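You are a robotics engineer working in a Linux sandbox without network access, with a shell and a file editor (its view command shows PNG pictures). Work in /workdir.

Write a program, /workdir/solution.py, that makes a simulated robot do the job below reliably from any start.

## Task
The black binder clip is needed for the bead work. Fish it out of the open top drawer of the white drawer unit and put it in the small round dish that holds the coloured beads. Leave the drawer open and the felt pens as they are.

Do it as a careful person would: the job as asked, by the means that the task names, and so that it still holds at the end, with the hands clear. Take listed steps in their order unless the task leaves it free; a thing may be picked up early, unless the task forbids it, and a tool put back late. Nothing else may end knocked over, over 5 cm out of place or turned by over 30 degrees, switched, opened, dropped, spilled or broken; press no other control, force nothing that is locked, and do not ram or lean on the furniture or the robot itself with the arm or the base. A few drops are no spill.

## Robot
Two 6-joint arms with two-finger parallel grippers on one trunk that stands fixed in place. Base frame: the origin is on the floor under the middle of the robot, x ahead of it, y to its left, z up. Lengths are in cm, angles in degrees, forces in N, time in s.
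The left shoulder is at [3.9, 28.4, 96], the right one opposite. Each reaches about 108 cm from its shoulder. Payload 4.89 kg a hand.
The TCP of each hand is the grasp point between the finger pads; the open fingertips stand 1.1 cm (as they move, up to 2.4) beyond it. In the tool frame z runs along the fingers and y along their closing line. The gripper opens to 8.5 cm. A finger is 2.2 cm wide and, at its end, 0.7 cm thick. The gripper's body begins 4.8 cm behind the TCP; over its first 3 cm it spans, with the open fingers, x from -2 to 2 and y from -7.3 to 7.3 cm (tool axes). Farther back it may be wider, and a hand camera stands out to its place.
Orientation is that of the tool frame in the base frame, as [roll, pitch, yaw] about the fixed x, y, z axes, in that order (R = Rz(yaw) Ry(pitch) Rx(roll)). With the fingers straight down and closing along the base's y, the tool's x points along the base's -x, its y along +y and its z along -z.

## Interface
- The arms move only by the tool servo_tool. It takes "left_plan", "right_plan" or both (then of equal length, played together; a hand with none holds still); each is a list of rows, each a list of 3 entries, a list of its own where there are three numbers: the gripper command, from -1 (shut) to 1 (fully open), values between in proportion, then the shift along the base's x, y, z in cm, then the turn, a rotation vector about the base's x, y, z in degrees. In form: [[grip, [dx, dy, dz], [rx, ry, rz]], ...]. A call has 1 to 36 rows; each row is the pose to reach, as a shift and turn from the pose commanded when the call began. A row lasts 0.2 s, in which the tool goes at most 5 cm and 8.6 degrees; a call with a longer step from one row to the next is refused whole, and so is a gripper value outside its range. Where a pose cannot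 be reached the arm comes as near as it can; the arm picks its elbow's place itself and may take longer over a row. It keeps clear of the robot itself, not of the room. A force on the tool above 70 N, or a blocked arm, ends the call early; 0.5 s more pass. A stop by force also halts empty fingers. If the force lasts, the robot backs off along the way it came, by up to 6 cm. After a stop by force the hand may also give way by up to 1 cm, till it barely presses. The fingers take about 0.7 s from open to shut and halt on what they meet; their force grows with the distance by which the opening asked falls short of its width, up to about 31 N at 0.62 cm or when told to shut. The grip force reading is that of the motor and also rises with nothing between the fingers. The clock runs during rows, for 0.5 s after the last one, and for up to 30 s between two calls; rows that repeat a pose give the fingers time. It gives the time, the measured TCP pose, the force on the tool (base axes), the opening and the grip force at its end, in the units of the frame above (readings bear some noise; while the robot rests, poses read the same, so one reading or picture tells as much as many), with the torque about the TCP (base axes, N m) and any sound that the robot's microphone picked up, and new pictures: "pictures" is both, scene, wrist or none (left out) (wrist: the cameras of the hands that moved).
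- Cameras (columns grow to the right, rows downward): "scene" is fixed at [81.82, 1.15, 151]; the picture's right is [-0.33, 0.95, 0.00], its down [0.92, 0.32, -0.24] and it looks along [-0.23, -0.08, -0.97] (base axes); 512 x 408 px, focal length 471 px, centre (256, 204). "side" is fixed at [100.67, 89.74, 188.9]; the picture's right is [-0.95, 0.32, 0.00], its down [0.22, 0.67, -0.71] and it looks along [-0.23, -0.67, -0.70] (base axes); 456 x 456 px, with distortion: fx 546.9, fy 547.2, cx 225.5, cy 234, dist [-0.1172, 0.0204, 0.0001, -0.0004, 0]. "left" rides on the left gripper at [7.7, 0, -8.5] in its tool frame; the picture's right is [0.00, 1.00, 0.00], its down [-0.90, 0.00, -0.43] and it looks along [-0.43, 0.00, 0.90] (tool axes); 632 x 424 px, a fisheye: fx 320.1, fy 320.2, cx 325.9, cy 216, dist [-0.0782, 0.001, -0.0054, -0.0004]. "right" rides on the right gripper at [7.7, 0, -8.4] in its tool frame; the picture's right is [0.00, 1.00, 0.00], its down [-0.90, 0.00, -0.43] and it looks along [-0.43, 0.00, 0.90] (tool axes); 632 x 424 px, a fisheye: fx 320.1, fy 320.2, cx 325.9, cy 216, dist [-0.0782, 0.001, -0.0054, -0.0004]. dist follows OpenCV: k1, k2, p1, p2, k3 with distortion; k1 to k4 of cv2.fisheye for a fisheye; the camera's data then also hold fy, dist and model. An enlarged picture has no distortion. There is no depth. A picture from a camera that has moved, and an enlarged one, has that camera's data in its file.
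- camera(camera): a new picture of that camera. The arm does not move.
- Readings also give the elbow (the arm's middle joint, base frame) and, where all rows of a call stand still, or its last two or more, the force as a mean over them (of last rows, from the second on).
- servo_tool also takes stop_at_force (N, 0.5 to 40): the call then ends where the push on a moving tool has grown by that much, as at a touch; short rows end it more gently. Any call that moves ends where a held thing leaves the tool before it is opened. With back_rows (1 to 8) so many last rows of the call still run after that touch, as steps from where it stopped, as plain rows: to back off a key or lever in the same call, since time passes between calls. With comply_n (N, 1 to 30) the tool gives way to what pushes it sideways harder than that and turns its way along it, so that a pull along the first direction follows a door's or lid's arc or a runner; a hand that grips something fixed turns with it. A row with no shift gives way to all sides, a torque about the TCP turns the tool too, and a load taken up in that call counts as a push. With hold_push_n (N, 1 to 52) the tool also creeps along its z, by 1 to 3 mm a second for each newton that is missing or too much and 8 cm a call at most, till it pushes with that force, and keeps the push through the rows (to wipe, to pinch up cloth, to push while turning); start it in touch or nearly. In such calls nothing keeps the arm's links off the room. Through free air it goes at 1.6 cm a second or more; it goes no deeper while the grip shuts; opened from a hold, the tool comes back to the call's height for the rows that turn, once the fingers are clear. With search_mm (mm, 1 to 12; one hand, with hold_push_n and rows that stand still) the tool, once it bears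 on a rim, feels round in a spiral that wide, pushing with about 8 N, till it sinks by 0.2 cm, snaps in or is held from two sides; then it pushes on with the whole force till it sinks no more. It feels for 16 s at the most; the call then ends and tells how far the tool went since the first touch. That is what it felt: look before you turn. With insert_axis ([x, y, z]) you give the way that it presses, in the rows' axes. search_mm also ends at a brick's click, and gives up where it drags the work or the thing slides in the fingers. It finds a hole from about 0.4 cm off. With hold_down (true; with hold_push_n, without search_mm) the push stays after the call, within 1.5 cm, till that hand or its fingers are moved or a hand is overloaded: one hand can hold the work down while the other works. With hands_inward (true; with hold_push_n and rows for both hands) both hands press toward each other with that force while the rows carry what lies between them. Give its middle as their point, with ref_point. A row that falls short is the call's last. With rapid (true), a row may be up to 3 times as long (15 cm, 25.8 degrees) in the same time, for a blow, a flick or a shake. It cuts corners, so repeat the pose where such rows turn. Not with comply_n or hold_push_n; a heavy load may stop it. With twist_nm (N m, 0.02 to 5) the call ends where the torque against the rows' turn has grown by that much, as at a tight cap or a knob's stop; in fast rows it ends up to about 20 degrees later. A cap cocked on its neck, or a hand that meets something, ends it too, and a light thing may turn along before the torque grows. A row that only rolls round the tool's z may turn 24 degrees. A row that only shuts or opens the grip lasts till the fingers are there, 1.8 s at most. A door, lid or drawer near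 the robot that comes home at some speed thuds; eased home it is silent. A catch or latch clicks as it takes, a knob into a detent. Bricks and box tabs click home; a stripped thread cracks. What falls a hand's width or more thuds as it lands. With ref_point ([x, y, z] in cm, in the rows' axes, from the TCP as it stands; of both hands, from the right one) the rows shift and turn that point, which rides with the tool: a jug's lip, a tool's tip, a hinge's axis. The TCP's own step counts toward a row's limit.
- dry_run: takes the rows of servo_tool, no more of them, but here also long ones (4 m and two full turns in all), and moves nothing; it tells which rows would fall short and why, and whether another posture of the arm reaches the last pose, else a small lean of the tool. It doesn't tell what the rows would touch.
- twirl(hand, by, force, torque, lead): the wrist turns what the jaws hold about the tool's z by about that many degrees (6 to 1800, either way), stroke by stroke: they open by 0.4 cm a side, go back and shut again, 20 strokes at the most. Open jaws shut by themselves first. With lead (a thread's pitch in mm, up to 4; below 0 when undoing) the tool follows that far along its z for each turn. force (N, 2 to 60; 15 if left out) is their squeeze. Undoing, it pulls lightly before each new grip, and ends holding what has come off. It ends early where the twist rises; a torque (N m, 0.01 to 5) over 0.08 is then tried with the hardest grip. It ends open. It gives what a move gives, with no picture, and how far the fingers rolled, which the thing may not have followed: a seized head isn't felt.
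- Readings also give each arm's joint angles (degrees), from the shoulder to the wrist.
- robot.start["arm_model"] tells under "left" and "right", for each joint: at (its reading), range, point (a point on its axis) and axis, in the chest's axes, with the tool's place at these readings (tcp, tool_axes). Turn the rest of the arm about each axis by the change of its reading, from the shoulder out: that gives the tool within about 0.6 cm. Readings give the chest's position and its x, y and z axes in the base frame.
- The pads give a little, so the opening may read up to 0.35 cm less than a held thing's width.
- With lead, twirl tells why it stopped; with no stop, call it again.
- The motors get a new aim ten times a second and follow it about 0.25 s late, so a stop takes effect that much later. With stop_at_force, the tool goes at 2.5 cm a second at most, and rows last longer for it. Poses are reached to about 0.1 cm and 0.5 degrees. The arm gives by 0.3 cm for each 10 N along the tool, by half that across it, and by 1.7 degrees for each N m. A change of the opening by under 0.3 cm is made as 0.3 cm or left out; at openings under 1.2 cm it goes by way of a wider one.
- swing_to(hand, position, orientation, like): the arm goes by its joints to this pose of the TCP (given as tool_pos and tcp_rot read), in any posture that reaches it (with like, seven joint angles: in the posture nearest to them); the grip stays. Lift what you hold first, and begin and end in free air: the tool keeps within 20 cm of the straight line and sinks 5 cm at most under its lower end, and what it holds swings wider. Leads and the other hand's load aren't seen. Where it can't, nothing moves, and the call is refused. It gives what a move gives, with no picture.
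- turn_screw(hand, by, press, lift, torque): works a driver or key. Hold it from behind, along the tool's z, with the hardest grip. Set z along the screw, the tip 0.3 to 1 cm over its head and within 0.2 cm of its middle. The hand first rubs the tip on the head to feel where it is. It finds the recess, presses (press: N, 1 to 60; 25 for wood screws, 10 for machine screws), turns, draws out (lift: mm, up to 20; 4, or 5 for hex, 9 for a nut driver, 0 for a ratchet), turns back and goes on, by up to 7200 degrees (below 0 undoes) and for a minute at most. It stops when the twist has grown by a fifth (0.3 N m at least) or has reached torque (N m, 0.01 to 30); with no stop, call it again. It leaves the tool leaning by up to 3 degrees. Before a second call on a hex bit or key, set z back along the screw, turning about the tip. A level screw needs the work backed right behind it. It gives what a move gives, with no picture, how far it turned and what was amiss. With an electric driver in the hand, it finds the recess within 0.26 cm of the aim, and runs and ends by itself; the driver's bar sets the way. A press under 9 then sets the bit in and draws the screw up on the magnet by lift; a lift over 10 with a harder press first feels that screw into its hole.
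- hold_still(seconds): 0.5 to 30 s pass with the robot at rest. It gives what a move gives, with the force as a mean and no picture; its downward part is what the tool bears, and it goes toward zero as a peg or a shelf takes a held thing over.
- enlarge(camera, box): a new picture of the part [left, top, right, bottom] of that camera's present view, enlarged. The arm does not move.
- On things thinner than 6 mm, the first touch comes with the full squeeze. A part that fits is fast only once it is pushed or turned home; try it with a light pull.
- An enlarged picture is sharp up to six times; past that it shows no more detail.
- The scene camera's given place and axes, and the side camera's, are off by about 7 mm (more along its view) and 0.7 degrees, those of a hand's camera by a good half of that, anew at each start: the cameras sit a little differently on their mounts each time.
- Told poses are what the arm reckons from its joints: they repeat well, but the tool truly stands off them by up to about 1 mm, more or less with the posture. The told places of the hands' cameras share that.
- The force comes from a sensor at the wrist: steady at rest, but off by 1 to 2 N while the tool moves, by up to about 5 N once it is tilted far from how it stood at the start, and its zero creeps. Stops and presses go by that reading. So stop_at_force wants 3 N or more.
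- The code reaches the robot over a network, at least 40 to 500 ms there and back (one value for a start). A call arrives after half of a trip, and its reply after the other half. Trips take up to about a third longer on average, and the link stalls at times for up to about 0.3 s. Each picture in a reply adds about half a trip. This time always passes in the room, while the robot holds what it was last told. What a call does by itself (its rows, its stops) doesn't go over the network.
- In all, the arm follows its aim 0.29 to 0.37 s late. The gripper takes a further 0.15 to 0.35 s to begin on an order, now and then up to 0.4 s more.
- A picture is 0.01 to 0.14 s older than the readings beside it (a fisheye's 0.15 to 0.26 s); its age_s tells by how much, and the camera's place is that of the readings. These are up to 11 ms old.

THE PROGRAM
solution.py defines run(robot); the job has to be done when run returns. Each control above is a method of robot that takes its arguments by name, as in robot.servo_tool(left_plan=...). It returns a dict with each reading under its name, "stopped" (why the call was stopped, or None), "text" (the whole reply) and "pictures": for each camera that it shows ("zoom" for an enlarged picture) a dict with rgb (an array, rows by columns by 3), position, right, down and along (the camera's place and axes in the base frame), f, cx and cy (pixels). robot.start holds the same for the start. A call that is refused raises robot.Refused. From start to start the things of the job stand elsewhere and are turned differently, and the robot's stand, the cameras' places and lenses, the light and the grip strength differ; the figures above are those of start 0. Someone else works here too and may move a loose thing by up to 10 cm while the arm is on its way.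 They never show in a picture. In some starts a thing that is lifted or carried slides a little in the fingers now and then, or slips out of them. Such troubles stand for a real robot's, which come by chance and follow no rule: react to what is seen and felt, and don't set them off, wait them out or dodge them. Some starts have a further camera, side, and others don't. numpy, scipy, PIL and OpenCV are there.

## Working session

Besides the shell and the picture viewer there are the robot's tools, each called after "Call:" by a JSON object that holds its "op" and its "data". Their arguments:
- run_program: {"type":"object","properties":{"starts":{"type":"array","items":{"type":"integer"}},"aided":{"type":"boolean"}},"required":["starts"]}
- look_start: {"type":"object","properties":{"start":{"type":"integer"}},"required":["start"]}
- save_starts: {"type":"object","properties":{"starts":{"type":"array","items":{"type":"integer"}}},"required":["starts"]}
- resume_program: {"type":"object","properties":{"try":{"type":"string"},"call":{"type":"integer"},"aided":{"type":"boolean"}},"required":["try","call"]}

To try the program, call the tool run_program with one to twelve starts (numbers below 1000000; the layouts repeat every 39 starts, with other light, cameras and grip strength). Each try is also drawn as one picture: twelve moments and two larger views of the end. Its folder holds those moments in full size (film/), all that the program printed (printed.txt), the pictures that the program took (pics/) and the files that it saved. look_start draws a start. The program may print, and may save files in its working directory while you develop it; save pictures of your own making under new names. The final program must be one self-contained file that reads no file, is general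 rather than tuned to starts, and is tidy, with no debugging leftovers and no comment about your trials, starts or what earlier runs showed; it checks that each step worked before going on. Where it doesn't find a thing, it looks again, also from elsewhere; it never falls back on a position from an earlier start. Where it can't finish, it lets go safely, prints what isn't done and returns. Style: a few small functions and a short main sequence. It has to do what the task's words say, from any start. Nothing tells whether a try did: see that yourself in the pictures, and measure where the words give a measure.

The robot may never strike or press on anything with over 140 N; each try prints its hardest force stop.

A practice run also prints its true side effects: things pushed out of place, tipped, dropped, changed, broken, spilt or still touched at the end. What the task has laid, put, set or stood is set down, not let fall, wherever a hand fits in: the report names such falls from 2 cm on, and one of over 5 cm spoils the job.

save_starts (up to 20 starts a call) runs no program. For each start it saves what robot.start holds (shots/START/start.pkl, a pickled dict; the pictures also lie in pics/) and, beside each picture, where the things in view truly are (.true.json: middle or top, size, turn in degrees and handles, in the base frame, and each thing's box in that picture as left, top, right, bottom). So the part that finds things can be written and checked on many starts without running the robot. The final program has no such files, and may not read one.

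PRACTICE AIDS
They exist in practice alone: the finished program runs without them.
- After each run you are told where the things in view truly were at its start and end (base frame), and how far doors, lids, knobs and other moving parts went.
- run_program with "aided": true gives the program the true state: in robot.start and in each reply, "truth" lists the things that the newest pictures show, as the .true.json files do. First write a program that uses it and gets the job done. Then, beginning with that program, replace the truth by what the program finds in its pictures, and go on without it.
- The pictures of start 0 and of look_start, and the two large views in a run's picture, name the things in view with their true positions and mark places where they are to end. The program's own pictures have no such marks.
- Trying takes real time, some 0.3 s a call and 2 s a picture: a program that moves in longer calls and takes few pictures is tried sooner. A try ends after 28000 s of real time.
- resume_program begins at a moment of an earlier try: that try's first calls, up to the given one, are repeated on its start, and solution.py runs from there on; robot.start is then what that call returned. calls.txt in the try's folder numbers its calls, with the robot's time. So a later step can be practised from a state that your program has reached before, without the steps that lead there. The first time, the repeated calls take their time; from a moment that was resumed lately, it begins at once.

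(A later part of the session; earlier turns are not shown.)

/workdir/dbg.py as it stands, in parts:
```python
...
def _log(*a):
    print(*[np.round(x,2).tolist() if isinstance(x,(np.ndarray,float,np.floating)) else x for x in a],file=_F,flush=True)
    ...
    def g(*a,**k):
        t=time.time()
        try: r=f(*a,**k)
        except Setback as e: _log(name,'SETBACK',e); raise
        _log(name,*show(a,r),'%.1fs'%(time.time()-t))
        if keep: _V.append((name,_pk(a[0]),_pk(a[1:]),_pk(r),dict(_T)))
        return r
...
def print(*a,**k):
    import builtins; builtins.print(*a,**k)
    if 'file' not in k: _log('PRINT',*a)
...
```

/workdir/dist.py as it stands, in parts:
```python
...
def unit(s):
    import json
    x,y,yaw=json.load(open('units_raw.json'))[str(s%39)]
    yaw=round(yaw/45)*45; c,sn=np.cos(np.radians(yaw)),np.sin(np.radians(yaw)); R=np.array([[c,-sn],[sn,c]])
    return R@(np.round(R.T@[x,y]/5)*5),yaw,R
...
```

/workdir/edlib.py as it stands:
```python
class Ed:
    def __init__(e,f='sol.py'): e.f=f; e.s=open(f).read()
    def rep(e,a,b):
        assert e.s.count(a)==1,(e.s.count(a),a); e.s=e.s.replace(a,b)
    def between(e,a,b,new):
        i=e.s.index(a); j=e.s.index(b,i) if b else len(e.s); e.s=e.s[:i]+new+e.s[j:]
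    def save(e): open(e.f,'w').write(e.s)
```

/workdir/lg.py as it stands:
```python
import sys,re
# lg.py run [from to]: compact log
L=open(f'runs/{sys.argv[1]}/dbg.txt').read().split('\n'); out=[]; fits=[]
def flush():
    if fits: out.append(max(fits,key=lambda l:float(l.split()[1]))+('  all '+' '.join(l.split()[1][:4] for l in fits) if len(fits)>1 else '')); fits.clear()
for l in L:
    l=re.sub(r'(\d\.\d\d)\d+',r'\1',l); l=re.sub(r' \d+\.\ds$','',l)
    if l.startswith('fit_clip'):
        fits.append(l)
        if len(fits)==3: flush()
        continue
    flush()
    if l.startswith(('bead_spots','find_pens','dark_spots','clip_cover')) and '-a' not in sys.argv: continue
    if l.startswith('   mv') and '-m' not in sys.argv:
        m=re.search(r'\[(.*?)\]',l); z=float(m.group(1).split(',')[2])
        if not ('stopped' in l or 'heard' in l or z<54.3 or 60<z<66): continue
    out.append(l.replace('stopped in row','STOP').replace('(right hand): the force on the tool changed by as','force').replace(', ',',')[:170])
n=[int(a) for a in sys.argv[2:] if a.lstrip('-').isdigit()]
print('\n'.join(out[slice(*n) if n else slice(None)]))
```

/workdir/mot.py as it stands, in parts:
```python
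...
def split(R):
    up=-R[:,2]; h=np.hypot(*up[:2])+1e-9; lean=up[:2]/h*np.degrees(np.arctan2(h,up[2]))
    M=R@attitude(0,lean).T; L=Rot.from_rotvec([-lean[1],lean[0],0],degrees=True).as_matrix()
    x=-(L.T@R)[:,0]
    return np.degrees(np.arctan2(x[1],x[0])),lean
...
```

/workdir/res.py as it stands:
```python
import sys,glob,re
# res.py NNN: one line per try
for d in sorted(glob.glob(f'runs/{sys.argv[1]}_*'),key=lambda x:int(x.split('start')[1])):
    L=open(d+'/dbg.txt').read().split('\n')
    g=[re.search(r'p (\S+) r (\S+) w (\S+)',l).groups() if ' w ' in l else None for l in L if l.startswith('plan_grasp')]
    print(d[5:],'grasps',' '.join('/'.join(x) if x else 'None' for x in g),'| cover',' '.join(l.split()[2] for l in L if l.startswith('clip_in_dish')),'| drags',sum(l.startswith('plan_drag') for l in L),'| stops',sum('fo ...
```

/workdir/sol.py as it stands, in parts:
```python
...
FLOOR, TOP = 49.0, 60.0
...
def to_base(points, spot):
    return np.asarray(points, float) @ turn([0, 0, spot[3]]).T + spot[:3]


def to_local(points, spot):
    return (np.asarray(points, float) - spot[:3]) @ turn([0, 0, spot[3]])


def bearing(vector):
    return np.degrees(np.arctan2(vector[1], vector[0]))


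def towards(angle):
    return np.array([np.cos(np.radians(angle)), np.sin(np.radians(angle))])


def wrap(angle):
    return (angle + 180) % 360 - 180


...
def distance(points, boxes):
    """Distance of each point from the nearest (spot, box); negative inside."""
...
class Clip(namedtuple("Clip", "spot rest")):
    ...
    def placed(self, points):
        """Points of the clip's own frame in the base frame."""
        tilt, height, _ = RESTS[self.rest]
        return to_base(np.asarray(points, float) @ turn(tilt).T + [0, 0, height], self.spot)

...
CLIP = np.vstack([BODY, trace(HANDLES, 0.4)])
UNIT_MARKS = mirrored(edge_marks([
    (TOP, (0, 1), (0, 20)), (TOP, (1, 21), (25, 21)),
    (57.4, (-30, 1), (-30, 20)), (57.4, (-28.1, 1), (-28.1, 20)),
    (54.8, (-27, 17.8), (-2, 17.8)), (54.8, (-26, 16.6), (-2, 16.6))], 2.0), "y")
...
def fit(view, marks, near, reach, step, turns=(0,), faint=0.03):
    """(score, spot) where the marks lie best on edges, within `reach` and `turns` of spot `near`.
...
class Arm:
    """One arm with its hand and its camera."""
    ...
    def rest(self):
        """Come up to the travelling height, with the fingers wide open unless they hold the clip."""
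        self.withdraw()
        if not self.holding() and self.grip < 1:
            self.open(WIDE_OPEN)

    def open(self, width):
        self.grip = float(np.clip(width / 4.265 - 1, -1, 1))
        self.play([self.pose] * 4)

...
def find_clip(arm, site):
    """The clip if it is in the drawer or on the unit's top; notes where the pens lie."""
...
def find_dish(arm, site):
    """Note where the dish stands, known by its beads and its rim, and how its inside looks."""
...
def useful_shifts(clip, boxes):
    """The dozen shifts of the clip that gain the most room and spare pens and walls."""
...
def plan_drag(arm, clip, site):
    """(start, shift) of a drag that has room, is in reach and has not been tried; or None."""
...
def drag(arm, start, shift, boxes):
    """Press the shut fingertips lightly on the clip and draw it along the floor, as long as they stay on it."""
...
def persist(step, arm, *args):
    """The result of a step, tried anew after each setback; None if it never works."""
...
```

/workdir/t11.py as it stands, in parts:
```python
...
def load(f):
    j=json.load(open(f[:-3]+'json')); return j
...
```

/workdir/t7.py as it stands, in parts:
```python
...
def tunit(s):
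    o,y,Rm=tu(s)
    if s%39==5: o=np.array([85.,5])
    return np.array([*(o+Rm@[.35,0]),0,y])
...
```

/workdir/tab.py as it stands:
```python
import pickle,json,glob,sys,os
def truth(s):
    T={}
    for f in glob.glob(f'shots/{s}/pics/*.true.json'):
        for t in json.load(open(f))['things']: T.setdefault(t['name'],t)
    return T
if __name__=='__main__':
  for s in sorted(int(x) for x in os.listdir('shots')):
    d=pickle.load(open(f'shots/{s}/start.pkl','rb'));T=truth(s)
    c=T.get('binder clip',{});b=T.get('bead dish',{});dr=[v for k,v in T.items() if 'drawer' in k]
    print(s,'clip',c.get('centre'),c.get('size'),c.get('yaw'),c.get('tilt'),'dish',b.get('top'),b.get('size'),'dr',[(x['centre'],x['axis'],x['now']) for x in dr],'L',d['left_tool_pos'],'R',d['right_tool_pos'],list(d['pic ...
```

```bash
cd /workdir && export OMP_NUM_THREADS=1 OPENBLAS_NUM_THREADS=1; (python3 t23.py wall 60 > o_wall3.txt; python3 t23.py fell > o_fell3.txt;  python3 t23.py moved > o_moved3.txt); for f in o_wall3 o_fell3 o_moved3; do echo $f $(wc -l < $f.txt); grep -E 'FAIL|LOOP|\].*\[' $f.txt; done
```

```text
o_wall3 60
2 2 [-19.  14.] -66 flat[lean 0 z 53.0 0s] [-10.  14.] -66 [lean 0 z 53.0 0s] [-8. 12.] -66  OK c 3.4
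3 3 [-24. -14.] -26 flat[lean 0 z 51.8 0s] [-20.  -9.] -26  OK c 0.1
4 4 [-1. 14.] 80 flat SLIDE [-13.  14.] 80  OK c 2.9
6 6 [-8. 14.] -115 flat[lean 0 z 53.0 0s] [-8. 11.] -115  OK c 3.1
8 8 [-22.  14.] 102 flat[lean 0 z 53.0 0s] [-16.  14.] 102 [lean 0 z 53.0 0s] [-10.  14.] 102 [lean 0 z 53.0 0s] [-16.  14.] 102 [lean 0 z 53.0 0s] [-10.  14.] 102 [lean 0 z 53.0 0s] LOOP
10 10 [-1. 14.] -61 flat SLIDE [-13.  14.] -61  OK c 3.6
11 11 [-24. -13.] -18 flat[lean 0 z 53.0 0s] [-19. -10.] -18  OK c 0.1
12 12 [-21.  14.] 82 flat[lean 0 z 53.0 0s] [-18.  14.] 82 [lean 0 z 53.0 0s] [-9. 14.] 82 [lean 0 z 53.0 0s] [-12.  14.] 82 [lean 0 z 53.0 0s] [-9. 14.] 82 [lean 12 z 52.8 1s] LOOP
14 14 [-4. 14.] -107 flat SLIDE [-16.  14.] -107  OK c 2.8
15 15 [ -3. -14.] 83 flat SLIDE [-15. -14.] 83  OK c 2.9
16 16 [-5. 14.] -109 flat SLIDE [-17.  14.] -109  OK c 2.8
19 19 [-24. -14.] -101 flat[lean 0 z 53.0 0s] [-20. -10.] -101  OK c 0.7
21 21 [-24. -15.] -6 flat[lean 0 z 51.8 0s] [-19. -11.] -6  OK c 0.2
22 22 [-14.  14.] 77 flat[lean 0 z 53.0 0s] [-8. 14.] 77  OK c 3.3
24 24 [-13.  15.] -154 flat[lean 0 z 51.8 0s] [-10.  14.] -154  OK c 4.2
25 25 [-22. -13.] 77 flat[lean 0 z 53.0 0s] [-20. -10.] 77  OK c 2.2
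28 28 [-6. 14.] -65 flat SLIDE [-18.  14.] -65  OK c 3.7
30 30 [-11.  14.] -128 flat[lean 0 z 53.0 0s] [-8. 12.] -128  OK c 5.4
31 31 [ -3. -13.] -117 flat SLIDE [-15. -13.] -117  OK c 2.8
32 32 [-2. 13.] 165 flat SLIDE [-14.  13.] 165  OK c 0.4
38 38 [-4. 14.] 157 flat SLIDE [-16.  14.] 157  OK c 3.5
39 0 [-13. -15.] 48 flat[lean 0 z 51.8 0s] [ -9. -10.] 48  OK c 0.4
40 1 [-5. 14.] 50 flat SLIDE [-17.  14.] 50  OK c 5.9
41 2 [ -6. -13.] 99 flat[lean 0 z 51.8 0s] [ -6. -10.] 99  OK c 2.3
42 3 [-6. 14.] -146 flat SLIDE [-18.  14.] -146  OK c 3.6
44 5 [-1. 13.] -51 flat SLIDE [-13.  13.] -51  OK c 6.0
46 7 [-2. 13.] 98 flat SLIDE [-14.  13.] 98  OK c 2.9
48 9 [-11.  15.] -82 flat[lean 0 z 53.0 0s] [-8.  9.] -82  OK c 0.1
50 11 [-1. 14.] -127 flat SLIDE [-13.  14.] -127  OK c 4.9
51 12 [ -1. -14.] 91 flat SLIDE [-13. -14.] 91  OK c 3.0
53 14 [ -2. -13.] -120 flat SLIDE [-14. -13.] -120  OK c 3.1
54 15 [-2. 14.] -103 flat SLIDE [-14.  14.] -103  OK c 2.9
57 18 [ -8. -14.] -57 flat[lean 0 z 53.0 0s] [-8. -8.] -57  OK c 0.0
58 19 [-2. 15.] 97 flat SLIDE [-14.  15.] 97  OK c 2.9
o_fell3 33
1 1 [-12.  14.] 51 back[lean 0 z 56.5 0s] [-6. 11.] 51  OK c 3.7
7 7 [-8. 13.] -80 back[lean 12 z 56.4 1s] [-6. 11.] -80  OK c 1.6
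8 8 [-17.  16.] 114  end[lean 0 z 53.6 0s] [-8. 13.] 114 [lean 0 z 54.6 0s] [-6. 11.] 114  OK c 7.1
11 11 [-25. -11.] -25  end[lean 0 z 53.6 0s] [-19. -10.] -25  OK c 0.3
12 12 [-19.  14.] 68 flat[lean 0 z 53.0 0s] [-16.  14.] 68 [lean 0 z 53.0 0s] [-13.  14.] 68 [lean 0 z 53.0 0s] [-7. 13.] 68  OK c 3.2
17 17 [ -2. -11.] -159  end SLIDE [-14. -11.] -159 [lean 0 z 54.6 0s] [-11. -10.] -159  OK c 5.6
19 19 [-14.  14.] 98 back[lean 12 z 56.5 1s] [-11.  14.] 98 [lean 12 z 56.5 1s] [-6. 11.] 98  OK c 2.4
31 31 [ -1. -14.] -117 back SLIDE [-13. -14.] -117 [lean 0 z 56.5 0s] [-13. -11.] -117  OK c 1.0
35 35 [  1. -13.] 0  end SLIDE [-11. -13.] 0 [lean 0 z 54.6 0s] [ -9. -11.] 0  OK c 0.6
46 7 [ -1. -14.] 98 back SLIDE [-13. -14.] 98 [lean 0 z 56.5 0s] [-13. -11.] 98  OK c 1.4
56 17 [ -6. -15.] -6  end SLIDE [-18. -15.] -6 [lean 0 z 53.6 0s] [-15. -10.] -6  OK c 0.2
62 23 [-9.  8.] -78  end[lean 0 z 54.6 0s] [-6.  9.] -78 [lean 0 z 54.6 0s] [-6.  6.] -78  OK c 7.5
65 26 [-20.  14.] -145  end[lean 0 z 54.6 0s] [-11.  14.] -145 [lean 0 z 54.6 0s] [-6. 10.] -145  OK c 0.4
68 29 [-8. 15.] -110  end[lean 12 z 53.6 1s] [-7.  9.] -110  OK c 4.2
76 37 [ -6. -14.] 111 back SLIDE [-18. -14.] 111 [lean 0 z 56.5 0s] [-17. -11.] 111  OK c 0.9
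80 2 [ -5. -15.] 13  end SLIDE [-17. -15.] 13 [lean 0 z 53.6 0s] [-14. -10.] 13  OK c 0.2
85 7 [-25.  -1.] 166 back[lean 0 z 56.5 0s] [-22. -10.] 166  OK c 3.5
87 9 [-25. -13.] -41 flat[lean 0 z 51.8 0s] [-19. -10.] -41  OK c 0.1
89 11 [-10.   9.] -96  end[lean 0 z 54.6 0s] [-7.  9.] -96 [lean 0 z 54.6 0s] [-6.  7.] -96 [lean 0 z 54.6 0s] [-6. 10.] -96 [lean 0 z 53.6 0s] [-6.  7.] -96 [lean 0 z 53.6 0s] LOOP
92 14 [-17. -15.] -51  end[lean 0 z 54.6 0s] [-12. -11.] -51  OK c 0.4
98 20 [ 0. 11.] 25  end SLIDE [-12.  11.] 25 [lean 0 z 54.6 0s] [-14.  10.] 25  OK c 3.5
106 28 [  2. -15.] 44 back SLIDE [-10. -15.] 44 [lean 0 z 56.5 0s] [ -6. -10.] 44  OK c 0.4
118 1 [ 0. 14.] 99 back SLIDE [-12.  14.] 99 [lean 0 z 56.5 0s] [-16.  10.] 99  OK c 0.2
123 6 [ -7. -14.] 79 flat[lean 0 z 51.8 0s] [-5. -8.] 79  OK c 0.1
130 13 [-13. -14.] 110 back[lean 0 z 56.5 0s] [-13. -11.] 110  OK c 1.1
136 19 [-22. -14.] 41 back[lean 0 z 56.5 0s] [-18. -10.] 41  OK c 0.3
139 22 [-24.  14.] 31 back[lean 0 z 56.5 0s] [-21.  14.] 31 [lean 0 z 56.5 0s] [-18.  14.] 31 [lean 0 z 56.5 0s] [-15.  14.] 31  OK c 8.1
143 26 [-14.  15.] -177  end[lean 0 z 53.6 0s] [-7. 11.] -177  OK c 0.5
149 32 [-5. -1.] 71  end SLIDE [-17.  -1.] 71  OK c 3.5
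o_moved3 21
18 18 [-22. -14.] -63 flat[lean 0 z 51.8 0s] [-17. -10.] -63  OK c 0.3
27 27 [-24.  -3.] -147 flat[lean 0 z 53.0 0s] [-21.  -8.] -147  OK c 2.0
57 18 [-21. -15.] -63 flat[lean 0 z 51.8 0s] [-17. -10.] -63  OK c 0.5
77 38 [-25. -13.] -102 flat[lean 12 z 51.7 0s] [-20. -10.] -102  OK c 1.5
96 18 [-23. -15.] -63 flat[lean 0 z 51.8 0s] [-19. -10.] -63  OK c 0.8
104 26 [-22. -14.] -59 flat[lean 0 z 51.9 0s] [-18. -10.] -59  OK c 0.3
124 7 [-14. -15.] -49 flat[lean 0 z 51.8 0s] [-10. -10.] -49  OK c 0.2
129 12 [-6. 14.] -156 flat[lean 0 z 51.8 0s] [-6. 11.] -156  OK c 2.8
133 16 [-24. -14.] -85 flat[lean 0 z 51.8 0s] [-20. -10.] -85  OK c 1.5
177 21 [-6. 12.] 63 flat[lean 12 z 51.8 1s] [-5.  9.] 63  OK c 2.3
181 25 [-25.  -7.] -133 flat[lean 0 z 51.8 0s] [-20. -10.] -133  OK c 0.4
198 3 [  8. -11.] 127 flat SLIDE [ -4. -11.] 127 [lean 0 z 53.0 0s] [-5. -9.] 127  OK c 0.3
202 7 [-17. -14.] -49 flat[lean 0 z 51.8 0s] [-13. -10.] -49  OK c 0.0
209 14 [ -7. -14.] 76 flat[lean 0 z 51.8 0s] [-5. -8.] 76  OK c 0.1
241 7 [-25.  -7.] -49 flat[lean 0 z 51.8 0s] [-20. -10.] -49  OK c 0.4
294 21 [-7. 13.] 63 flat[lean 12 z 52.8 1s] [-5. 10.] 63  OK c 3.7
297 24 [-25.  -6.] -63 flat[lean 0 z 51.8 0s] [-21. -10.] -63  OK c 0.3
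309 36 [-21. -15.] 24 flat[lean 0 z 51.8 0s] [-17. -10.] 24  OK c 0.3
315 3 [  8. -12.] 127 flat SLIDE [ -4. -12.] 127 [lean 0 z 53.0 0s] [ -5. -10.] 127  OK c 1.5
364 13 [-23. -15.] -28 flat[lean 0 z 51.8 0s] [-19. -10.] -28  OK c 0.1
377 26 [-22. -14.] -59 flat[lean 0 z 53.0 0s] [-21. -11.] -59  OK c 1.6
```

```bash
cd /workdir && python3 - <<'EOF'
from edlib import Ed
e=Ed()
e.between('def useful_shifts(','def plan_drag(','''def useful_shifts(clip, site):
    """The dozen shifts of the clip that gain the most room and spare pens and walls."""
    found, boxes = [], site.boxes()
    for angle in site.unit[3] + np.arange(0, 360, 15):
        path = np.outer(np.arange(17), np.r_[towards(angle), 0])
        gaps = distance(clip.placed(CLIP) + path[:, None], boxes).min(1)
        for length in (3, 6, 9, 12, 16):
            if gaps[1:length + 1].min() > np.clip(gaps[0], -0.2, 0.3) - 0.1:
                room = distance(clip.placed([0, 0.5, 0]) + path[length] + [(0, 0, 0), (0, 0, 6)], boxes)
                found.append((length / 10 - room.min(initial=6) - min(gaps[length], 1), path[length]))
    return [shift for _, shift in sorted(found, key=lambda item: item[0])[:12]]


''')
e.rep('''    boxes = site.boxes()
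    shifts = useful_shifts(clip, boxes)
''','''    boxes, shifts = site.boxes(), useful_shifts(clip, site)
''')
e.save()
EOF
export OMP_NUM_THREADS=1 OPENBLAS_NUM_THREADS=1; (python3 t23.py wall 60 > o_wall3.txt; python3 t23.py fell > o_fell3.txt;  python3 t23.py moved > o_moved3.txt); for f in o_wall3 o_fell3 o_moved3; do echo $f $(wc -l < $f.txt); grep -E 'FAIL|LOOP|s\].*s\]' $f.txt; done
cat > stress2.py <<'EOF'


# ---- practice harness: drag the clip to an awkward place first
import os
_run2=_run
_GOALS={0:(-27,-17),1:(-27,-17),2:(-27,-6),3:(-14,-17),4:(-27,-17),5:(-4,17),6:(-27,-12),7:(-7,-17),8:(-27,-17),9:(-20,-17)}
def _run(robot):
    s=int(os.getcwd().split('start')[-1]) if 'start' in os.getcwd() else int(abs(robot.start['right_tool_pos'][0]*100))
    arm=Arm(robot,'right'); site=persist(prepare,arm)
    arm.rest(); find_dish(arm,site)
    for n in range(3):
        clip=find_clip(arm,site)
        if not clip: break
        _log('HARNESS local',to_local(clip.spot[:3],site.unit),wrap(clip.spot[3]-site.unit[3]))
        boxes=site.boxes(); goal=to_base([*_GOALS[s%10],FLOOR],site.unit); P=clip.placed(CLIP); c=P.mean(0); opts=[]
        for ang in range(0,360,4):
            path=np.outer(np.arange(0,22,.25),np.r_[towards(ang),0]); g=distance(P+path[:,None],boxes).min(1); k=np.argmax(np.r_[g[2:],-1]<0.15)+1
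            opts.append((np.linalg.norm((c+path[k]-goal)[:2]),k,path[k]))
        opts=[o[2] for o in sorted(opts,key=lambda o:o[0])[:6] if o[1]>3 and o[0]<np.linalg.norm((c-goal)[:2])-.7]
        keep=globals()['useful_shifts']; globals()['useful_shifts']=lambda *a:opts
        way=plan_drag(arm,clip,site); globals()['useful_shifts']=keep
        if not way: break
        try: drag(arm,*way,boxes)
        except Setback as e: _log('harness',e); arm.rest()
    arm.rest()
    _log('HARNESS done'); _run2(robot)
EOF
cat sol.py dbg.py stress2.py > solution.py
```

```text
o_wall3 60
2 2 [-19.  14.] -66 flat FAIL(None) 0s
8 8 [-22.  14.] 102 flat[lean 0 z 53.0 0s] [-19.  14.] 102 [lean 0 z 53.0 0s] [-10.  14.] 102 [lean 0 z 53.0 0s] [-13.  14.] 102 [lean 0 z 53.0 0s] [-10.  14.] 102 [lean 0 z 53.0 0s] LOOP
12 12 [-21.  14.] 82 flat[lean 0 z 53.0 0s] [-9. 14.] 82 [lean 0 z 53.0 0s] [-5. 10.] 82  OK c 1.1
o_fell3 33
12 12 [-19.  14.] 68 flat[lean 0 z 53.0 0s] [-16.  14.] 68 [lean 0 z 53.0 0s] [-13.  14.] 68 [lean 0 z 53.0 0s] [-7. 13.] 68  OK c 3.2
19 19 [-14.  14.] 98 back[lean 0 z 56.5 0s] [-17.  14.] 98 [lean 0 z 56.5 0s] [-14.  14.] 98 [lean 0 z 56.5 0s] [-17.  14.] 98 [lean 0 z 56.5 0s] [-14.  14.] 98 [lean 12 z 56.5 0s] LOOP
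62 23 [-9.  8.] -78  end[lean 0 z 54.6 0s] [-6.  9.] -78 [lean 0 z 54.6 0s] [-6.  6.] -78  OK c 7.5
65 26 [-20.  14.] -145  end[lean 0 z 54.6 0s] [-11.  14.] -145 [lean 0 z 54.6 0s] [-6. 10.] -145  OK c 0.4
89 11 [-10.   9.] -96  end[lean 0 z 54.6 0s] [-7.  9.] -96 [lean 0 z 54.6 0s] [-6.  7.] -96 [lean 0 z 54.6 0s] [-6. 10.] -96 [lean 0 z 53.6 0s] [-6.  7.] -96 [lean 0 z 53.6 0s] LOOP
139 22 [-24.  14.] 31 back[lean 0 z 56.5 0s] [-21.  14.] 31 [lean 0 z 56.5 0s] [-18.  14.] 31 [lean 0 z 56.5 0s] [-15.  14.] 31  OK c 8.1
o_moved3 21
```

Call:
{"op": "run_program", "data": {"starts": [134,18,38,26,24,35], "aided": true}}

```text
start 134: the program ran to its end; ended at 197 s after 169 calls; force stops 0; side effects: none; picture: runs/023_start134/film.png
truly, at the start (base frame, cm): binder clip middle [59.7, -1.9, 49.9], turned -73.0 degrees; bead dish top [89.9, -5.1, 60.4], turned -116.0 degrees; eraser middle [90.0, 44.0, 75.6], turned -60.0 degrees
truly, at the end (base frame, cm): binder clip middle [89.5, -4.7, 62.3], turned 44.0 degrees; bead dish top [89.9, -5.1, 60.4], turned -116.0 degrees; bead dish middle [89.9, -5.1, 61.6], turned -116.0 degrees; wooden bead middle [88.4, -4.9, 61.0], turned -116.0 degrees; wooden bead middle [89.2, -6.5, 61.0], turned -116.0 degrees; wooden bead middle [89.6, -3.6, 61.0], turned -116.0 degrees; wooden bead middle [91.0, -6.2, 61.0], turned -116.0 degrees; wooden bead middle [91.3, -4.4, 61.0], turned -116.0 degrees; cover of the winter sticker book middle [98.0, 14.0, 61.0], turned to -0.0 degrees (shut 0.0, open 183.0); winter sticker book middle [98.0, 14.0, 60.5], turned -86.0 degrees; top drawer unit drawer middle [70.8, 5.0, 50.3], slid to 30.0 (shut 0.0, open 45.5); brown felt pen cap middle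 [69.9, 5.5, 49.5], turned -170.0 degrees; teal felt pen cap middle [66.9, 5.5, 49.5], turned -170.0 degrees; brown felt pen middle [69.8, 10.3, 49.5], turned -168.0 degrees; white washi tape middle [122.0, 3.0, 60.7], turned -50.0 degrees; purple felt pen cap middle [63.9, 5.5, 49.5], turned -170.0 degrees
truly, parts that move: top drawer unit drawer slides from 0 (shut) to 455 (open) mm: 300 at the start, 300 to 300 on the way, 300 at the end; cover of the winter sticker book turns from 0 (shut) to 183 (open) degrees: -0 at the start, -0 to -0 on the way, -0 at the end

start 18: the program ran to its end; ended at 210 s after 198 calls; force stops 0; side effects: none; picture: runs/023_start18/film.png
truly, at the start (base frame, cm): binder clip middle [66.6, -2.3, 49.9], turned -63.0 degrees; bead dish top [94.4, 0.1, 60.4], turned 91.0 degrees; sticky notes middle [106.0, 43.0, 75.5], turned -82.0 degrees; teal felt pen middle [71.8, 10.3, 49.5], turned -168.0 degrees; brown felt pen middle [74.8, 10.3, 49.5], turned -168.0 degrees; purple felt pen middle [68.8, 10.3, 49.5], turned -168.0 degrees; wooden bead middle [93.5, -1.2, 61.0], turned 91.0 degrees; orange felt pen middle [65.8, 10.3, 49.5], turned -168.0 degrees; wooden bead middle [92.9, 0.5, 61.0], turned 91.0 degrees; wooden bead middle [94.4, 1.6, 61.0], turned 91.0 degrees; pink felt pen middle [62.8, 10.3, 49.5], turned -168.0 degrees; wooden bead middle [95.3, -1.2, 61.0], turned 91.0 degrees; bead dish middle [94.4, 0.1, 61.6], turned 91.0 degrees; cover of the winter sticker book middle [103.0, 14.0, 61.0], turned to -0.0 degrees (shut 0.0, open 183.0); top drawer unit drawer middle [75.8, 5.0, 50.3], slid to 30.0 (shut 0.0, open 45.5); winter sticker book middle [103.0, 14.0, 60.5], turned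 -86.0 degrees
truly, at the end (base frame, cm): binder clip middle [94.5, 0.2, 62.3], turned -64.0 degrees; bead dish top [94.4, 0.1, 60.4], turned 91.0 degrees; wooden bead middle [93.4, -1.2, 61.0], turned 91.0 degrees; bead dish middle [94.4, 0.1, 61.6], turned 91.0 degrees; wooden bead middle [92.9, 0.5, 61.0], turned 91.0 degrees; wooden bead middle [95.3, -1.2, 61.0], turned 91.0 degrees; wooden bead middle [94.4, 1.6, 61.0], turned 91.0 degrees; wooden bead middle [95.9, 0.6, 61.0], turned 91.0 degrees; cover of the winter sticker book middle [103.0, 14.0, 61.0], turned to -0.0 degrees (shut 0.0, open 183.0); winter sticker book middle [103.0, 14.0, 60.5], turned -86.0 degrees; top drawer unit drawer middle [75.8, 5.0, 50.3], slid to 30.0 (shut 0.0, open 45.5); brown felt pen cap middle [74.9, 5.5, 49.5], turned -170.0 degrees; teal felt pen cap middle [71.9, 5.5, 49.5], turned -170.0 degrees; brown felt pen middle [74.8, 10.3, 49.5], turned -168.0 degrees; teal felt pen middle [71.8, 10.3, 49.5], turned -168.0 degrees; purple felt pen cap middle [68.9, 5.5, 49.5], turned -170.0 degrees
truly, parts that move: cover of the winter sticker book turns from 0 (shut) to 183 (open) degrees: -0 at the start, -0 to -0 on the way, -0 at the end; top drawer unit drawer slides from 0 (shut) to 455 (open) mm: 300 at the start, 300 to 300 on the way, 300 at the end
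Setback: stopped in row 6 (right hand): the held thing left the tool; the commanded pose is now the measured one.

start 38: the program ran to its end; ended at 212 s after 187 calls; force stops 0; side effects: none; picture: runs/023_start38/film.png
truly, at the start (base frame, cm): binder clip middle [65.1, -10.8, 49.9], turned -102.0 degrees; bead dish top [90.0, -12.9, 60.4], turned -19.0 degrees; purple felt pen middle [63.8, 5.3, 49.5], turned -168.0 degrees; orange felt pen middle [60.8, 5.3, 49.5], turned -168.0 degrees; teal felt pen middle [66.8, 5.3, 49.5], turned -168.0 degrees; pink felt pen middle [57.8, 5.3, 49.5], turned -168.0 degrees; brown felt pen middle [69.8, 5.3, 49.5], turned -168.0 degrees; top drawer unit drawer middle [70.8, 0.0, 50.3], slid to 30.0 (shut 0.0, open 45.5); purple felt pen cap middle [63.9, 0.5, 49.5], turned -170.0 degrees; orange felt pen cap middle [60.9, 0.5, 49.5], turned -170.0 degrees; teal felt pen cap middle [66.9, 0.5, 49.5], turned -170.0 degrees; eraser middle [90.0, 39.0, 75.6], turned -60.0 degrees; pink felt pen cap middle [57.9, 0.5, 49.5], turned -170.0 degrees; brown felt pen cap middle [69.9, 0.5, 49.5], turned -170.0 degrees; cover of the winter sticker book middle [98.0, 9.0, 61.0], turned to -0.0 degrees (shut 0.0, open 183.0); winter sticker book middle [98.0, 9.0, 60.5], turned -86.0 degrees
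truly, at the end (base frame, cm): binder clip middle [90.0, -12.9, 62.3], turned -102.0 degrees; bead dish top [90.0, -12.9, 60.4], turned -20.0 degrees; bead dish middle [90.0, -12.9, 61.6], turned -20.0 degrees; wooden bead middle [91.5, -13.4, 61.0], turned -19.0 degrees; wooden bead middle [90.9, -11.7, 61.0], turned -20.0 degrees; wooden bead middle [90.0, -14.4, 61.0], turned -20.0 degrees; wooden bead middle [89.1, -11.6, 61.0], turned -19.0 degrees; wooden bead middle [88.5, -13.3, 61.0], turned -19.0 degrees; cover of the winter sticker book middle [98.0, 9.0, 61.0], turned to -0.0 degrees (shut 0.0, open 183.0); winter sticker book middle [98.0, 9.0, 60.5], turned -86.0 degrees; white washi tape middle [122.0, -2.0, 60.7], turned -50.0 degrees; brown washi tape middle [124.0, -9.0, 60.7], turned -31.0 degrees; top drawer unit drawer middle [70.8, 0.0, 50.3], slid to 30.0 (shut 0.0, open 45.5); brown felt pen cap middle [69.9, 0.5, 49.5], turned -170.0 degrees; teal felt pen cap middle [66.9, 0.5, 49.5], turned -170.0 degrees; orange washi tape middle [124.0, 5.0, 60.7], turned -43.0 degrees
truly, parts that move: top drawer unit drawer slides from 0 (shut) to 455 (open) mm: 300 at the start, 300 to 300 on the way, 300 at the end; cover of the winter sticker book turns from 0 (shut) to 183 (open) degrees: -0 at the start, -0 to -0 on the way, -0 at the end

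start 26: the program ran to its end; ended at 124 s after 107 calls; force stops 0; side effects: none; picture: runs/023_start26/film.png
truly, at the start (base frame, cm): binder clip middle [59.5, -2.3, 49.9], turned -59.0 degrees; bead dish top [84.6, -4.1, 60.4], turned 93.0 degrees; eraser middle [90.0, 44.0, 75.6], turned -60.0 degrees; pink felt pen middle [57.8, 10.3, 49.5], turned -168.0 degrees; orange felt pen middle [60.8, 10.3, 49.5], turned -168.0 degrees; purple felt pen middle [63.8, 10.3, 49.5], turned -168.0 degrees; teal felt pen middle [66.8, 10.3, 49.5], turned -168.0 degrees; brown felt pen middle [69.8, 10.3, 49.5], turned -168.0 degrees
truly, at the end (base frame, cm): binder clip middle [84.5, -4.2, 62.3], turned -77.0 degrees; bead dish top [84.6, -4.1, 60.4], turned 93.0 degrees; bead dish middle [84.6, -4.1, 61.6], turned 93.0 degrees; wooden bead middle [86.0, -3.5, 61.0], turned 93.0 degrees; wooden bead middle [84.5, -2.6, 61.0], turned 93.0 degrees; wooden bead middle [85.6, -5.3, 61.0], turned 93.0 degrees; wooden bead middle [83.1, -3.7, 61.0], turned 93.0 degrees; wooden bead middle [83.8, -5.4, 61.0], turned 93.0 degrees; cover of the winter sticker book middle [98.0, 14.0, 61.0], turned to -0.0 degrees (shut 0.0, open 183.0); winter sticker book middle [98.0, 14.0, 60.5], turned -86.0 degrees; top drawer unit drawer middle [70.8, 5.0, 50.3], slid to 30.01 (shut 0.0, open 45.5); brown felt pen cap middle [69.9, 5.5, 49.5], turned -170.0 degrees; teal felt pen cap middle [66.9, 5.5, 49.5], turned -170.0 degrees; brown felt pen middle [69.8, 10.3, 49.5], turned -168.0 degrees; purple felt pen cap middle [63.9, 5.5, 49.5], turned -170.0 degrees; teal felt pen middle [66.8, 10.3, 49.5], turned -168.0 degrees
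truly, parts that move: top drawer unit drawer slides from 0 (shut) to 455 (open) mm: 300 at the start, 300 to 300.1 on the way, 300.1 at the end; cover of the winter sticker book turns from 0 (shut) to 183 (open) degrees: -0 at the start, -0 to -0 on the way, -0 at the end

start 24: the program ran to its end; ended at 183 s after 150 calls; force stops 0; side effects: none; picture: runs/023_start24/film.png
truly, at the start (base frame, cm): binder clip middle [57.5, -4.6, 49.9], turned -63.0 degrees; bead dish top [87.0, -4.6, 60.4], turned -115.0 degrees; eraser middle [90.0, 44.0, 75.6], turned -60.0 degrees; sticky notes middle [101.0, 43.0, 75.5], turned -82.0 degrees; brown felt pen middle [69.8, 10.3, 49.5], turned -168.0 degrees; teal felt pen middle [66.8, 10.3, 49.5], turned -168.0 degrees; purple felt pen middle [63.8, 10.3, 49.5], turned -168.0 degrees; cover of the winter sticker book middle [98.0, 14.0, 61.0], turned to -0.0 degrees (shut 0.0, open 183.0); orange felt pen middle [60.8, 10.3, 49.5], turned -168.0 degrees; winter sticker book middle [98.0, 14.0, 60.5], turned -86.0 degrees; pink felt pen middle [57.8, 10.3, 49.5], turned -168.0 degrees; top drawer unit drawer middle [70.8, 5.0, 50.3], slid to 30.0 (shut 0.0, open 45.5); wooden bead middle [86.7, -3.1, 61.0], turned -115.0 degrees; wooden bead middle [85.5, -4.4, 61.0], turned -115.0 degrees; planner cover middle [95.0, 58.4, 76.6], turned to -0.0 degrees (shut 0.0, open 178.0); teal felt pen cap middle [66.9, 5.5, 49.5], turned -170.0 degrees
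truly, at the end (base frame, cm): binder clip middle [87.0, -4.8, 62.3], turned -133.0 degrees; bead dish top [87.0, -4.6, 60.4], turned -115.0 degrees; bead dish middle [87.0, -4.6, 61.6], turned -115.0 degrees; wooden bead middle [88.3, -3.9, 61.0], turned -115.0 degrees; wooden bead middle [88.1, -5.7, 61.0], turned -115.0 degrees; wooden bead middle [86.7, -3.1, 61.0], turned -115.0 degrees; wooden bead middle [86.4, -6.0, 61.0], turned -115.0 degrees; wooden bead middle [85.4, -4.4, 61.0], turned -115.0 degrees; cover of the winter sticker book middle [98.0, 14.0, 61.0], turned to -0.0 degrees (shut 0.0, open 183.0); winter sticker book middle [98.0, 14.0, 60.5], turned -86.0 degrees; top drawer unit drawer middle [70.8, 5.0, 50.3], slid to 30.0 (shut 0.0, open 45.5); brown felt pen cap middle [69.9, 5.5, 49.5], turned -170.0 degrees; teal felt pen cap middle [66.9, 5.5, 49.5], turned -170.0 degrees; brown felt pen middle [69.8, 10.3, 49.5], turned -168.0 degrees; white washi tape middle [122.0, 3.0, 60.7], turned -50.0 degrees; purple felt pen cap middle [63.9, 5.5, 49.5], turned -170.0 degrees
truly, parts that move: cover of the winter sticker book turns from 0 (shut) to 183 (open) degrees: -0 at the start, -0 to -0 on the way, -0 at the end; top drawer unit drawer slides from 0 (shut) to 455 (open) mm: 300 at the start, 300 to 300 on the way, 300 at the end; planner cover turns from 0 (shut) to 178 (open) degrees: -0 at the start, -0 to -0 on the way, -0 at the end

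start 35: the program ran to its end; ended at 130 s after 166 calls; force stops 0; side effects: none; picture: runs/023_start35/film.png
truly, at the start (base frame, cm): binder clip middle [69.1, -6.1, 49.9], turned -153.0 degrees; bead dish top [89.2, -2.3, 60.4], turned 111.0 degrees; pink felt pen middle [57.8, 10.3, 49.5], turned -168.0 degrees; orange felt pen middle [60.8, 10.3, 49.5], turned -168.0 degrees
truly, at the end (base frame, cm): binder clip middle [77.6, 18.4, 49.9], turned -157.0 degrees; bead dish top [89.2, -2.3, 60.4], turned 111.0 degrees; wooden bead middle [87.7, -2.4, 61.0], turned 111.0 degrees; wooden bead middle [88.6, -0.9, 61.0], turned 111.0 degrees; bead dish middle [89.2, -2.3, 61.6], turned 111.0 degrees; wooden bead middle [88.8, -3.8, 61.0], turned 111.0 degrees; wooden bead middle [90.4, -1.3, 61.0], turned 111.0 degrees; wooden bead middle [90.5, -3.2, 61.0], turned 111.0 degrees; top drawer unit drawer middle [70.8, 5.0, 50.3], slid to 30.0 (shut 0.0, open 45.5); brown felt pen cap middle [69.9, 5.5, 49.5], turned -170.0 degrees; teal felt pen cap middle [66.9, 5.5, 49.5], turned -170.0 degrees; purple felt pen cap middle [63.9, 5.5, 49.5], turned -170.0 degrees; brown felt pen middle [69.8, 10.3, 49.5], turned -168.0 degrees; teal felt pen middle [66.8, 10.3, 49.5], turned -168.0 degrees; orange felt pen cap middle [60.9, 5.5, 49.5], turned -170.0 degrees; purple felt pen middle [63.8, 10.3, 49.5], turned -168.0 degrees
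truly, parts that move: top drawer unit drawer slides from 0 (shut) to 455 (open) mm: 300 at the start, 300 to 300 on the way, 300 at the end; cover of the winter sticker book turns from 0 (shut) to 183 (open) degrees: -0 at the start, -0 to -0 on the way, -0 at the end
Setback: the drawer unit was not found.
Setback: the drawer unit was not found.
Setback: the drawer unit was not found.
Setback: the drawer unit was not found.
Setback: the drawer unit was not found.
Setback: the drawer unit was not found.
Setback: the drawer unit was not found.
Setback: the drawer unit was not found.
Setback: the drawer unit was not found.
Setback: the drawer unit was not found.
Not done: the clip was not seen to lie in the dish.
```

```bash
cd /workdir && python3 res.py 023; grep -h -E 'HARNESS|plan_drag|PRINT' runs/023_start{134,18,38,26,24,35}/dbg.txt | cut -c1-150; python3 lg.py 023_start18 0 200 | grep -v 'fit_clip 0.[12]' | sed -n '/HARNESS done/,$p' | cut -c1-150
```

```text
023_start18 grasps None 10/0/3.2 -10/0/3.2 | cover 7.86 | drags 4 | stops 3 | slide 0
023_start24 grasps None 10/0/3.2 | cover 5.93 | drags 4 | stops 2 | slide 0
023_start26 grasps 0/0/1.3 | cover 6.59 | drags 2 | stops 1 | slide 0
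023_start35 grasps  | cover  | drags 3 | stops 1 | slide 0
023_start38 grasps None 18/0/3.2 | cover 6.83 | drags 4 | stops 2 | slide 0
023_start134 grasps None 10/0/3.2 | cover 7.85 | drags 4 | stops 3 | slide 0
HARNESS local [-22.3, -7.38, 49.0] -72.1
plan_drag [61.35, -1.5, 51.82] 0.1 [0.0, 0.0] [-3.0, -5.2, 0.0] 3.0s
HARNESS local [-25.26, -12.57, 49.0] -72.1
plan_drag [58.89, -6.7, 51.72] 90.1 [12.0, 0.02] [-0.07, -2.0, 0.0] 5.6s
HARNESS local [-25.34, -14.62, 49.0] -74.1
plan_drag None 0.0s
HARNESS done
plan_drag [58.66, -8.77, 51.72] 269.85 [12.0, -0.03] [4.25, 4.23, 0.0] 2.3s
HARNESS local [-20.2, -7.99, 49.0] -64.76
plan_drag [68.16, -1.74, 51.82] -0.24 [0.0, 0.0] [-5.02, -5.57, 0.0] 2.3s
HARNESS local [-11.46, -11.1, 49.0] -64.76
plan_drag [76.88, -4.89, 51.82] -0.24 [0.0, 0.0] [-13.62, -1.91, 0.0] 2.1s
HARNESS local [-25.14, -13.06, 49.0] -62.76
plan_drag [62.78, -5.98, 51.82] 179.76 [0.0, 0.0] [-0.05, -1.5, 0.0] 3.1s
HARNESS done
plan_drag [62.73, -7.34, 51.82] -0.49 [0.0, 0.0] [4.28, 4.21, 0.0] 2.8s
PRINT Setback: stopped in row 6 (right hand): the held thing left the tool; the commanded pose is now the measured one.
HARNESS local [-16.87, -10.47, 49.0] -102.28
plan_drag [66.9, -10.34, 51.82] 0.28 [0.0, 0.0] [-8.56, -1.82, 0.0] 12.1s
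HARNESS local [-25.46, -12.28, 49.0] -103.28
plan_drag [56.2, -11.52, 52.56] 90.28 [24.0, 0.12] [0.08, -2.25, 0.0] 11.5s
HARNESS local [-25.53, -14.43, 49.0] -103.28
plan_drag None 0.0s
HARNESS done
plan_drag [55.92, -13.63, 52.56] 270.28 [24.0, 0.12] [4.22, 4.26, 0.0] 7.2s
HARNESS local [-22.22, -8.21, 49.0] -56.26
plan_drag [60.73, -1.42, 51.82] -0.74 [0.0, 0.0] [-2.92, -3.74, 0.0] 2.8s
HARNESS local [-25.12, -11.95, 49.0] -57.26
plan_drag None 0.0s
HARNESS done
HARNESS local [-24.27, -10.48, 49.0] -63.9
plan_drag [58.94, -4.03, 51.82] -0.1 [0.0, 0.0] [-0.93, -2.85, 0.0] 1.5s
HARNESS local [-16.18, -9.26, 49.0] -60.9
plan_drag [66.96, -2.68, 51.82] -0.1 [0.0, 0.0] [-8.83, -4.69, 0.0] 2.7s
HARNESS local [-25.0, -14.08, 49.0] -61.9
plan_drag None 0.0s
HARNESS done
plan_drag [58.09, -7.53, 51.82] 44.9 [0.0, 0.0] [4.25, 4.24, 0.0] 1.9s
HARNESS local [-12.06, -9.6, 49.0] -153.09
plan_drag [68.18, -4.71, 53.12] 0.09 [-12.0, -0.02] [10.88, 18.84, 0.0] 10.7s
HARNESS local [-4.26, -6.81, 49.0] -158.09
plan_drag [77.17, -4.88, 51.97] 0.09 [-12.0, -0.02] [0.76, 21.74, 0.0] 2.8s
HARNESS local [-3.38, 14.99, 49.0] -158.09
plan_drag None 0.0s
HARNESS done
PRINT Setback: the drawer unit was not found.
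PRINT Setback: the drawer unit was not found.
PRINT Setback: the drawer unit was not found.
PRINT Setback: the drawer unit was not found.
PRINT Setback: the drawer unit was not found.
PRINT Setback: the drawer unit was not found.
PRINT Setback: the drawer unit was not found.
PRINT Setback: the drawer unit was not found.
PRINT Setback: the drawer unit was not found.
PRINT Setback: the drawer unit was not found.
PRINT Not done: the clip was not seen to lie in the dish.
HARNESS done
find_unit [85.24,6.11,0.0,0.76]
refine_unit [85.49,4.76,0.0,-0.49]
fit_rim 0.86 [94.64,0.32,60.0,0.0]
fit_clip 0.72 flat [60.28, -9.55, 49.0, -62.0] | true [60.07, -9.68, 49.9] -63.0 0  all 0.72 0.44 0.21
plan_grasp None
plan_drag [62.73,-7.34,51.82] -0.49 [0.0,0.0] [4.28,4.21,0.0]
fit_clip 0.56 flat [60.33, -9.65, 49.0, -64.0] | true [60.07, -9.68, 49.9] -63.0 0
   mv t 127.5 [62.73,-7.4,52.01] w 0.0 F [-0.3,0.3,-0.4] STOP 12 force mu
   mv t 128.5 [62.77,-7.39,51.99] w 0.0 F [-1.6,-0.6,6.5] 
   mv t 130.2 [63.81,-6.36,52.02] w 0.0 F [-0.5,-0.5,5.4] 
   mv t 131.8 [64.88,-5.35,52.01] w 0.0 F [-0.6,-0.8,4.4] 
   mv t 133.5 [65.94,-4.24,52.02] w 0.0 F [-1.0,-0.6,2.8] 
   mv t 135.1 [67.0,-3.22,52.0] w 0.0 F [-0.5,-0.8,4.9] 
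fit_clip 0.67 flat [64.44, -5.55, 49.0, -64.0] | true [64.27, -5.48, 49.9] -63.0 0  all 0.67 0.44 0.34
plan_grasp [65.0,-5.28,51.64] h 26 p 10 r 0 w 3.2 op 4.4 gap 1.08 c 1.01
fit_clip 0.81 flat [64.49, -5.35, 49.0, -64.0] | true [64.27, -5.48, 49.9] -63.0 0
   mv t 158.8 [65.02,-5.05,51.62] w 4.37 F [0.4,0.1,-0.8] 
   mv t 160.6 [65.02,-5.05,51.64] w 3.2 F [0.2,0.1,-0.7] 
plan_release [94.59,0.71,64.74] -134.46 [-14.22,-14.07]
   mv t 167.3 [72.86,-3.24,69.05] w 0.0 F [0.0,0.2,-0.5] STOP 6 (right hand): the held thing left the tool; the comma heard: thud
PRINT Setback: STOP 6 (right hand): the held thing left the tool; the commanded pose is now the measured one.
fit_rim 0.85 [94.59,0.22,60.0,0.0]
fit_clip 0.81 flat [80.58, -3.5, 49.0, -75.0] | true [80.34, -3.45, 49.9] -75.0 0  all 0.81 0.40 0.34
plan_grasp [80.57,-3.5,51.64] h 15 p -10 r 0 w 3.2 op 4.4 gap 2.15 c 0.31
fit_clip 0.73 flat [80.73, -3.25, 49.0, -76.0] | true [80.34, -3.45, 49.9] -75.0 0
   mv t 187.2 [80.72,-3.26,51.63] w 4.37 F [-0.6,1.1,-0.4] 
   mv t 189.1 [80.71,-3.26,51.63] w 3.2 F [-0.3,0.9,0.1] 
plan_release [93.2,-0.43,64.83] 25.5 [-13.54,-6.46]
fit_rim 0.5 [94.44,0.12,60.0,0.0]
   mv t 199.9 [93.24,-0.42,64.92] w 3.2 F [-1.4,0.5,2.1] 
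   mv t 201.6 [93.26,-0.41,64.86] w 3.86 F [-1.2,0.8,-0.8] 
fit_rim 0.83 [94.59,0.22,60.0,0.0]
clip_in_dish True 7.86
```

```bash
cd /workdir && cat > t24.py <<'EOF'
from t7 import *
def f(s):
    S=pickle.load(open(f'shots/{s}/start.pkl','rb')); u=tunit(s); out='%d'%s
    for cam in ('scene','side','right','left'):
        if cam not in S['pictures']: out+=' | %s -'%cam; continue
        view=S['pictures'][cam]
        middle = view["position"] + view["along"] * (FLOOR - view["position"][2]) / view["along"][2]
        near = np.array([*middle[:2], 0, bearing(middle)])
        score, unit = fit(view, UNIT_MARKS, near, 50, 0.5, np.arange(-90, 91, 2), 0.05)
        out+=' | %s %.2f e %.0f %.0f'%(cam,score,np.linalg.norm(unit[:2]-u[:2]),wrap(unit[3]-u[3]))
    return out
from multiprocessing import Pool
for l in Pool().imap(f,range(39)): print(l,flush=True)
EOF
export OMP_NUM_THREADS=1 OPENBLAS_NUM_THREADS=1; python3 t24.py
```

```text
0 | scene 0.60 e 1 1 | side 0.73 e 1 -1 | right 0.77 e 1 -1 | left 0.76 e 0 -0
1 | scene 0.77 e 2 0 | side 0.35 e 49 7 | right 0.76 e 1 -1 | left 0.72 e 1 0
2 | scene 0.76 e 2 -1 | side 0.74 e 0 -0 | right 0.71 e 1 -0 | left 0.62 e 1 0
3 | scene 0.44 e 2 1 | side 0.49 e 1 1 | right 0.73 e 1 0 | left 0.55 e 1 0
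4 | scene 0.69 e 1 -1 | side 0.35 e 3 -1 | right 0.66 e 0 1 | left 0.72 e 1 0
5 | scene 0.72 e 3 -0 | side 0.40 e 1 1 | right 0.68 e 1 0 | left 0.71 e 0 0
6 | scene 0.77 e 1 -1 | side 0.46 e 1 -1 | right 0.65 e 1 1 | left 0.60 e 1 -0
7 | scene 0.79 e 1 1 | side 0.64 e 1 -1 | right 0.61 e 1 2 | left 0.65 e 1 -1
8 | scene 0.71 e 0 1 | side 0.75 e 1 -1 | right 0.73 e 0 1 | left 0.61 e 0 -0
9 | scene 0.56 e 1 0 | side 0.24 e 27 -2 | right 0.60 e 1 -1 | left 0.77 e 0 0
10 | scene 0.84 e 1 1 | side 0.74 e 0 1 | right 0.66 e 0 1 | left 0.65 e 1 -0
11 | scene 0.74 e 2 1 | side 0.62 e 2 1 | right 0.65 e 1 0 | left 0.64 e 0 -0
12 | scene 0.82 e 1 -1 | side 0.72 e 0 0 | right 0.68 e 1 -0 | left 0.76 e 0 -1
13 | scene 0.78 e 2 0 | side 0.76 e 1 -0 | right 0.71 e 1 0 | left 0.46 e 1 0
14 | scene 0.81 e 0 -1 | side 0.61 e 0 0 | right 0.65 e 0 -1 | left 0.71 e 0 -1
15 | scene 0.62 e 0 0 | side 0.23 e 27 1 | right 0.74 e 1 1 | left 0.55 e 1 1
16 | scene 0.66 e 1 -0 | side 0.23 e 12 1 | right 0.75 e 1 1 | left 0.73 e 0 1
17 | scene 0.65 e 2 1 | side 0.62 e 1 -1 | right 0.72 e 1 1 | left 0.69 e 1 -1
18 | scene 0.78 e 1 1 | side 0.70 e 1 0 | right 0.69 e 1 -0 | left 0.62 e 0 -1
19 | scene 0.72 e 1 0 | side 0.51 e 1 -0 | right 0.66 e 1 0 | left 0.65 e 0 -0
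20 | scene 0.77 e 0 -1 | side 0.68 e 1 0 | right 0.57 e 1 1 | left 0.52 e 1 0
21 | scene 0.72 e 0 -0 | side 0.56 e 1 0 | right 0.64 e 0 -0 | left 0.66 e 0 -1
22 | scene 0.71 e 1 -1 | side 0.47 e 1 -1 | right 0.74 e 0 -1 | left 0.68 e 1 0
23 | scene 0.72 e 2 1 | side 0.73 e 1 0 | right 0.78 e 1 1 | left 0.56 e 1 -1
24 | scene 0.63 e 0 0 | side 0.68 e 1 -2 | right 0.68 e 1 -0 | left 0.64 e 1 1
25 | scene 0.81 e 2 1 | side 0.64 e 0 -1 | right 0.75 e 0 -0 | left 0.74 e 1 1
26 | scene 0.79 e 0 0 | side 0.35 e 48 78 | right 0.71 e 1 1 | left 0.72 e 1 -1
27 | scene 0.66 e 2 1 | side 0.51 e 1 0 | right 0.55 e 1 -0 | left 0.69 e 1 -1
28 | scene 0.60 e 1 0 | side 0.28 e 26 0 | right 0.66 e 1 -0 | left 0.76 e 0 0
29 | scene 0.85 e 1 -1 | side 0.52 e 1 -1 | right 0.63 e 0 1 | left 0.57 e 1 1
30 | scene 0.66 e 1 1 | side 0.44 e 2 0 | right 0.75 e 1 -0 | left 0.67 e 1 -1
31 | scene 0.81 e 3 -0 | side 0.39 e 3 1 | right 0.42 e 19 -89 | left 0.62 e 1 1
32 | scene 0.77 e 1 0 | side 0.64 e 1 -1 | right 0.70 e 0 1 | left 0.54 e 0 -1
33 | scene 0.44 e 2 1 | side 0.58 e 2 -0 | right 0.66 e 0 1 | left 0.79 e 1 0
34 | scene 0.58 e 1 -0 | side 0.59 e 0 0 | right 0.70 e 0 1 | left 0.48 e 0 0
35 | scene 0.60 e 1 -0 | side 0.24 e 27 1 | right 0.77 e 1 -1 | left 0.65 e 0 0
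36 | scene 0.69 e 3 -0 | side 0.64 e 1 -1 | right 0.55 e 1 -0 | left 0.71 e 0 0
37 | scene 0.76 e 2 -1 | side 0.25 e 87 -1 | right 0.68 e 0 1 | left 0.51 e 0 0
38 | scene 0.71 e 1 -0 | side 0.68 e 1 0 | right 0.71 e 1 -0 | left 0.65 e 1 -0
```

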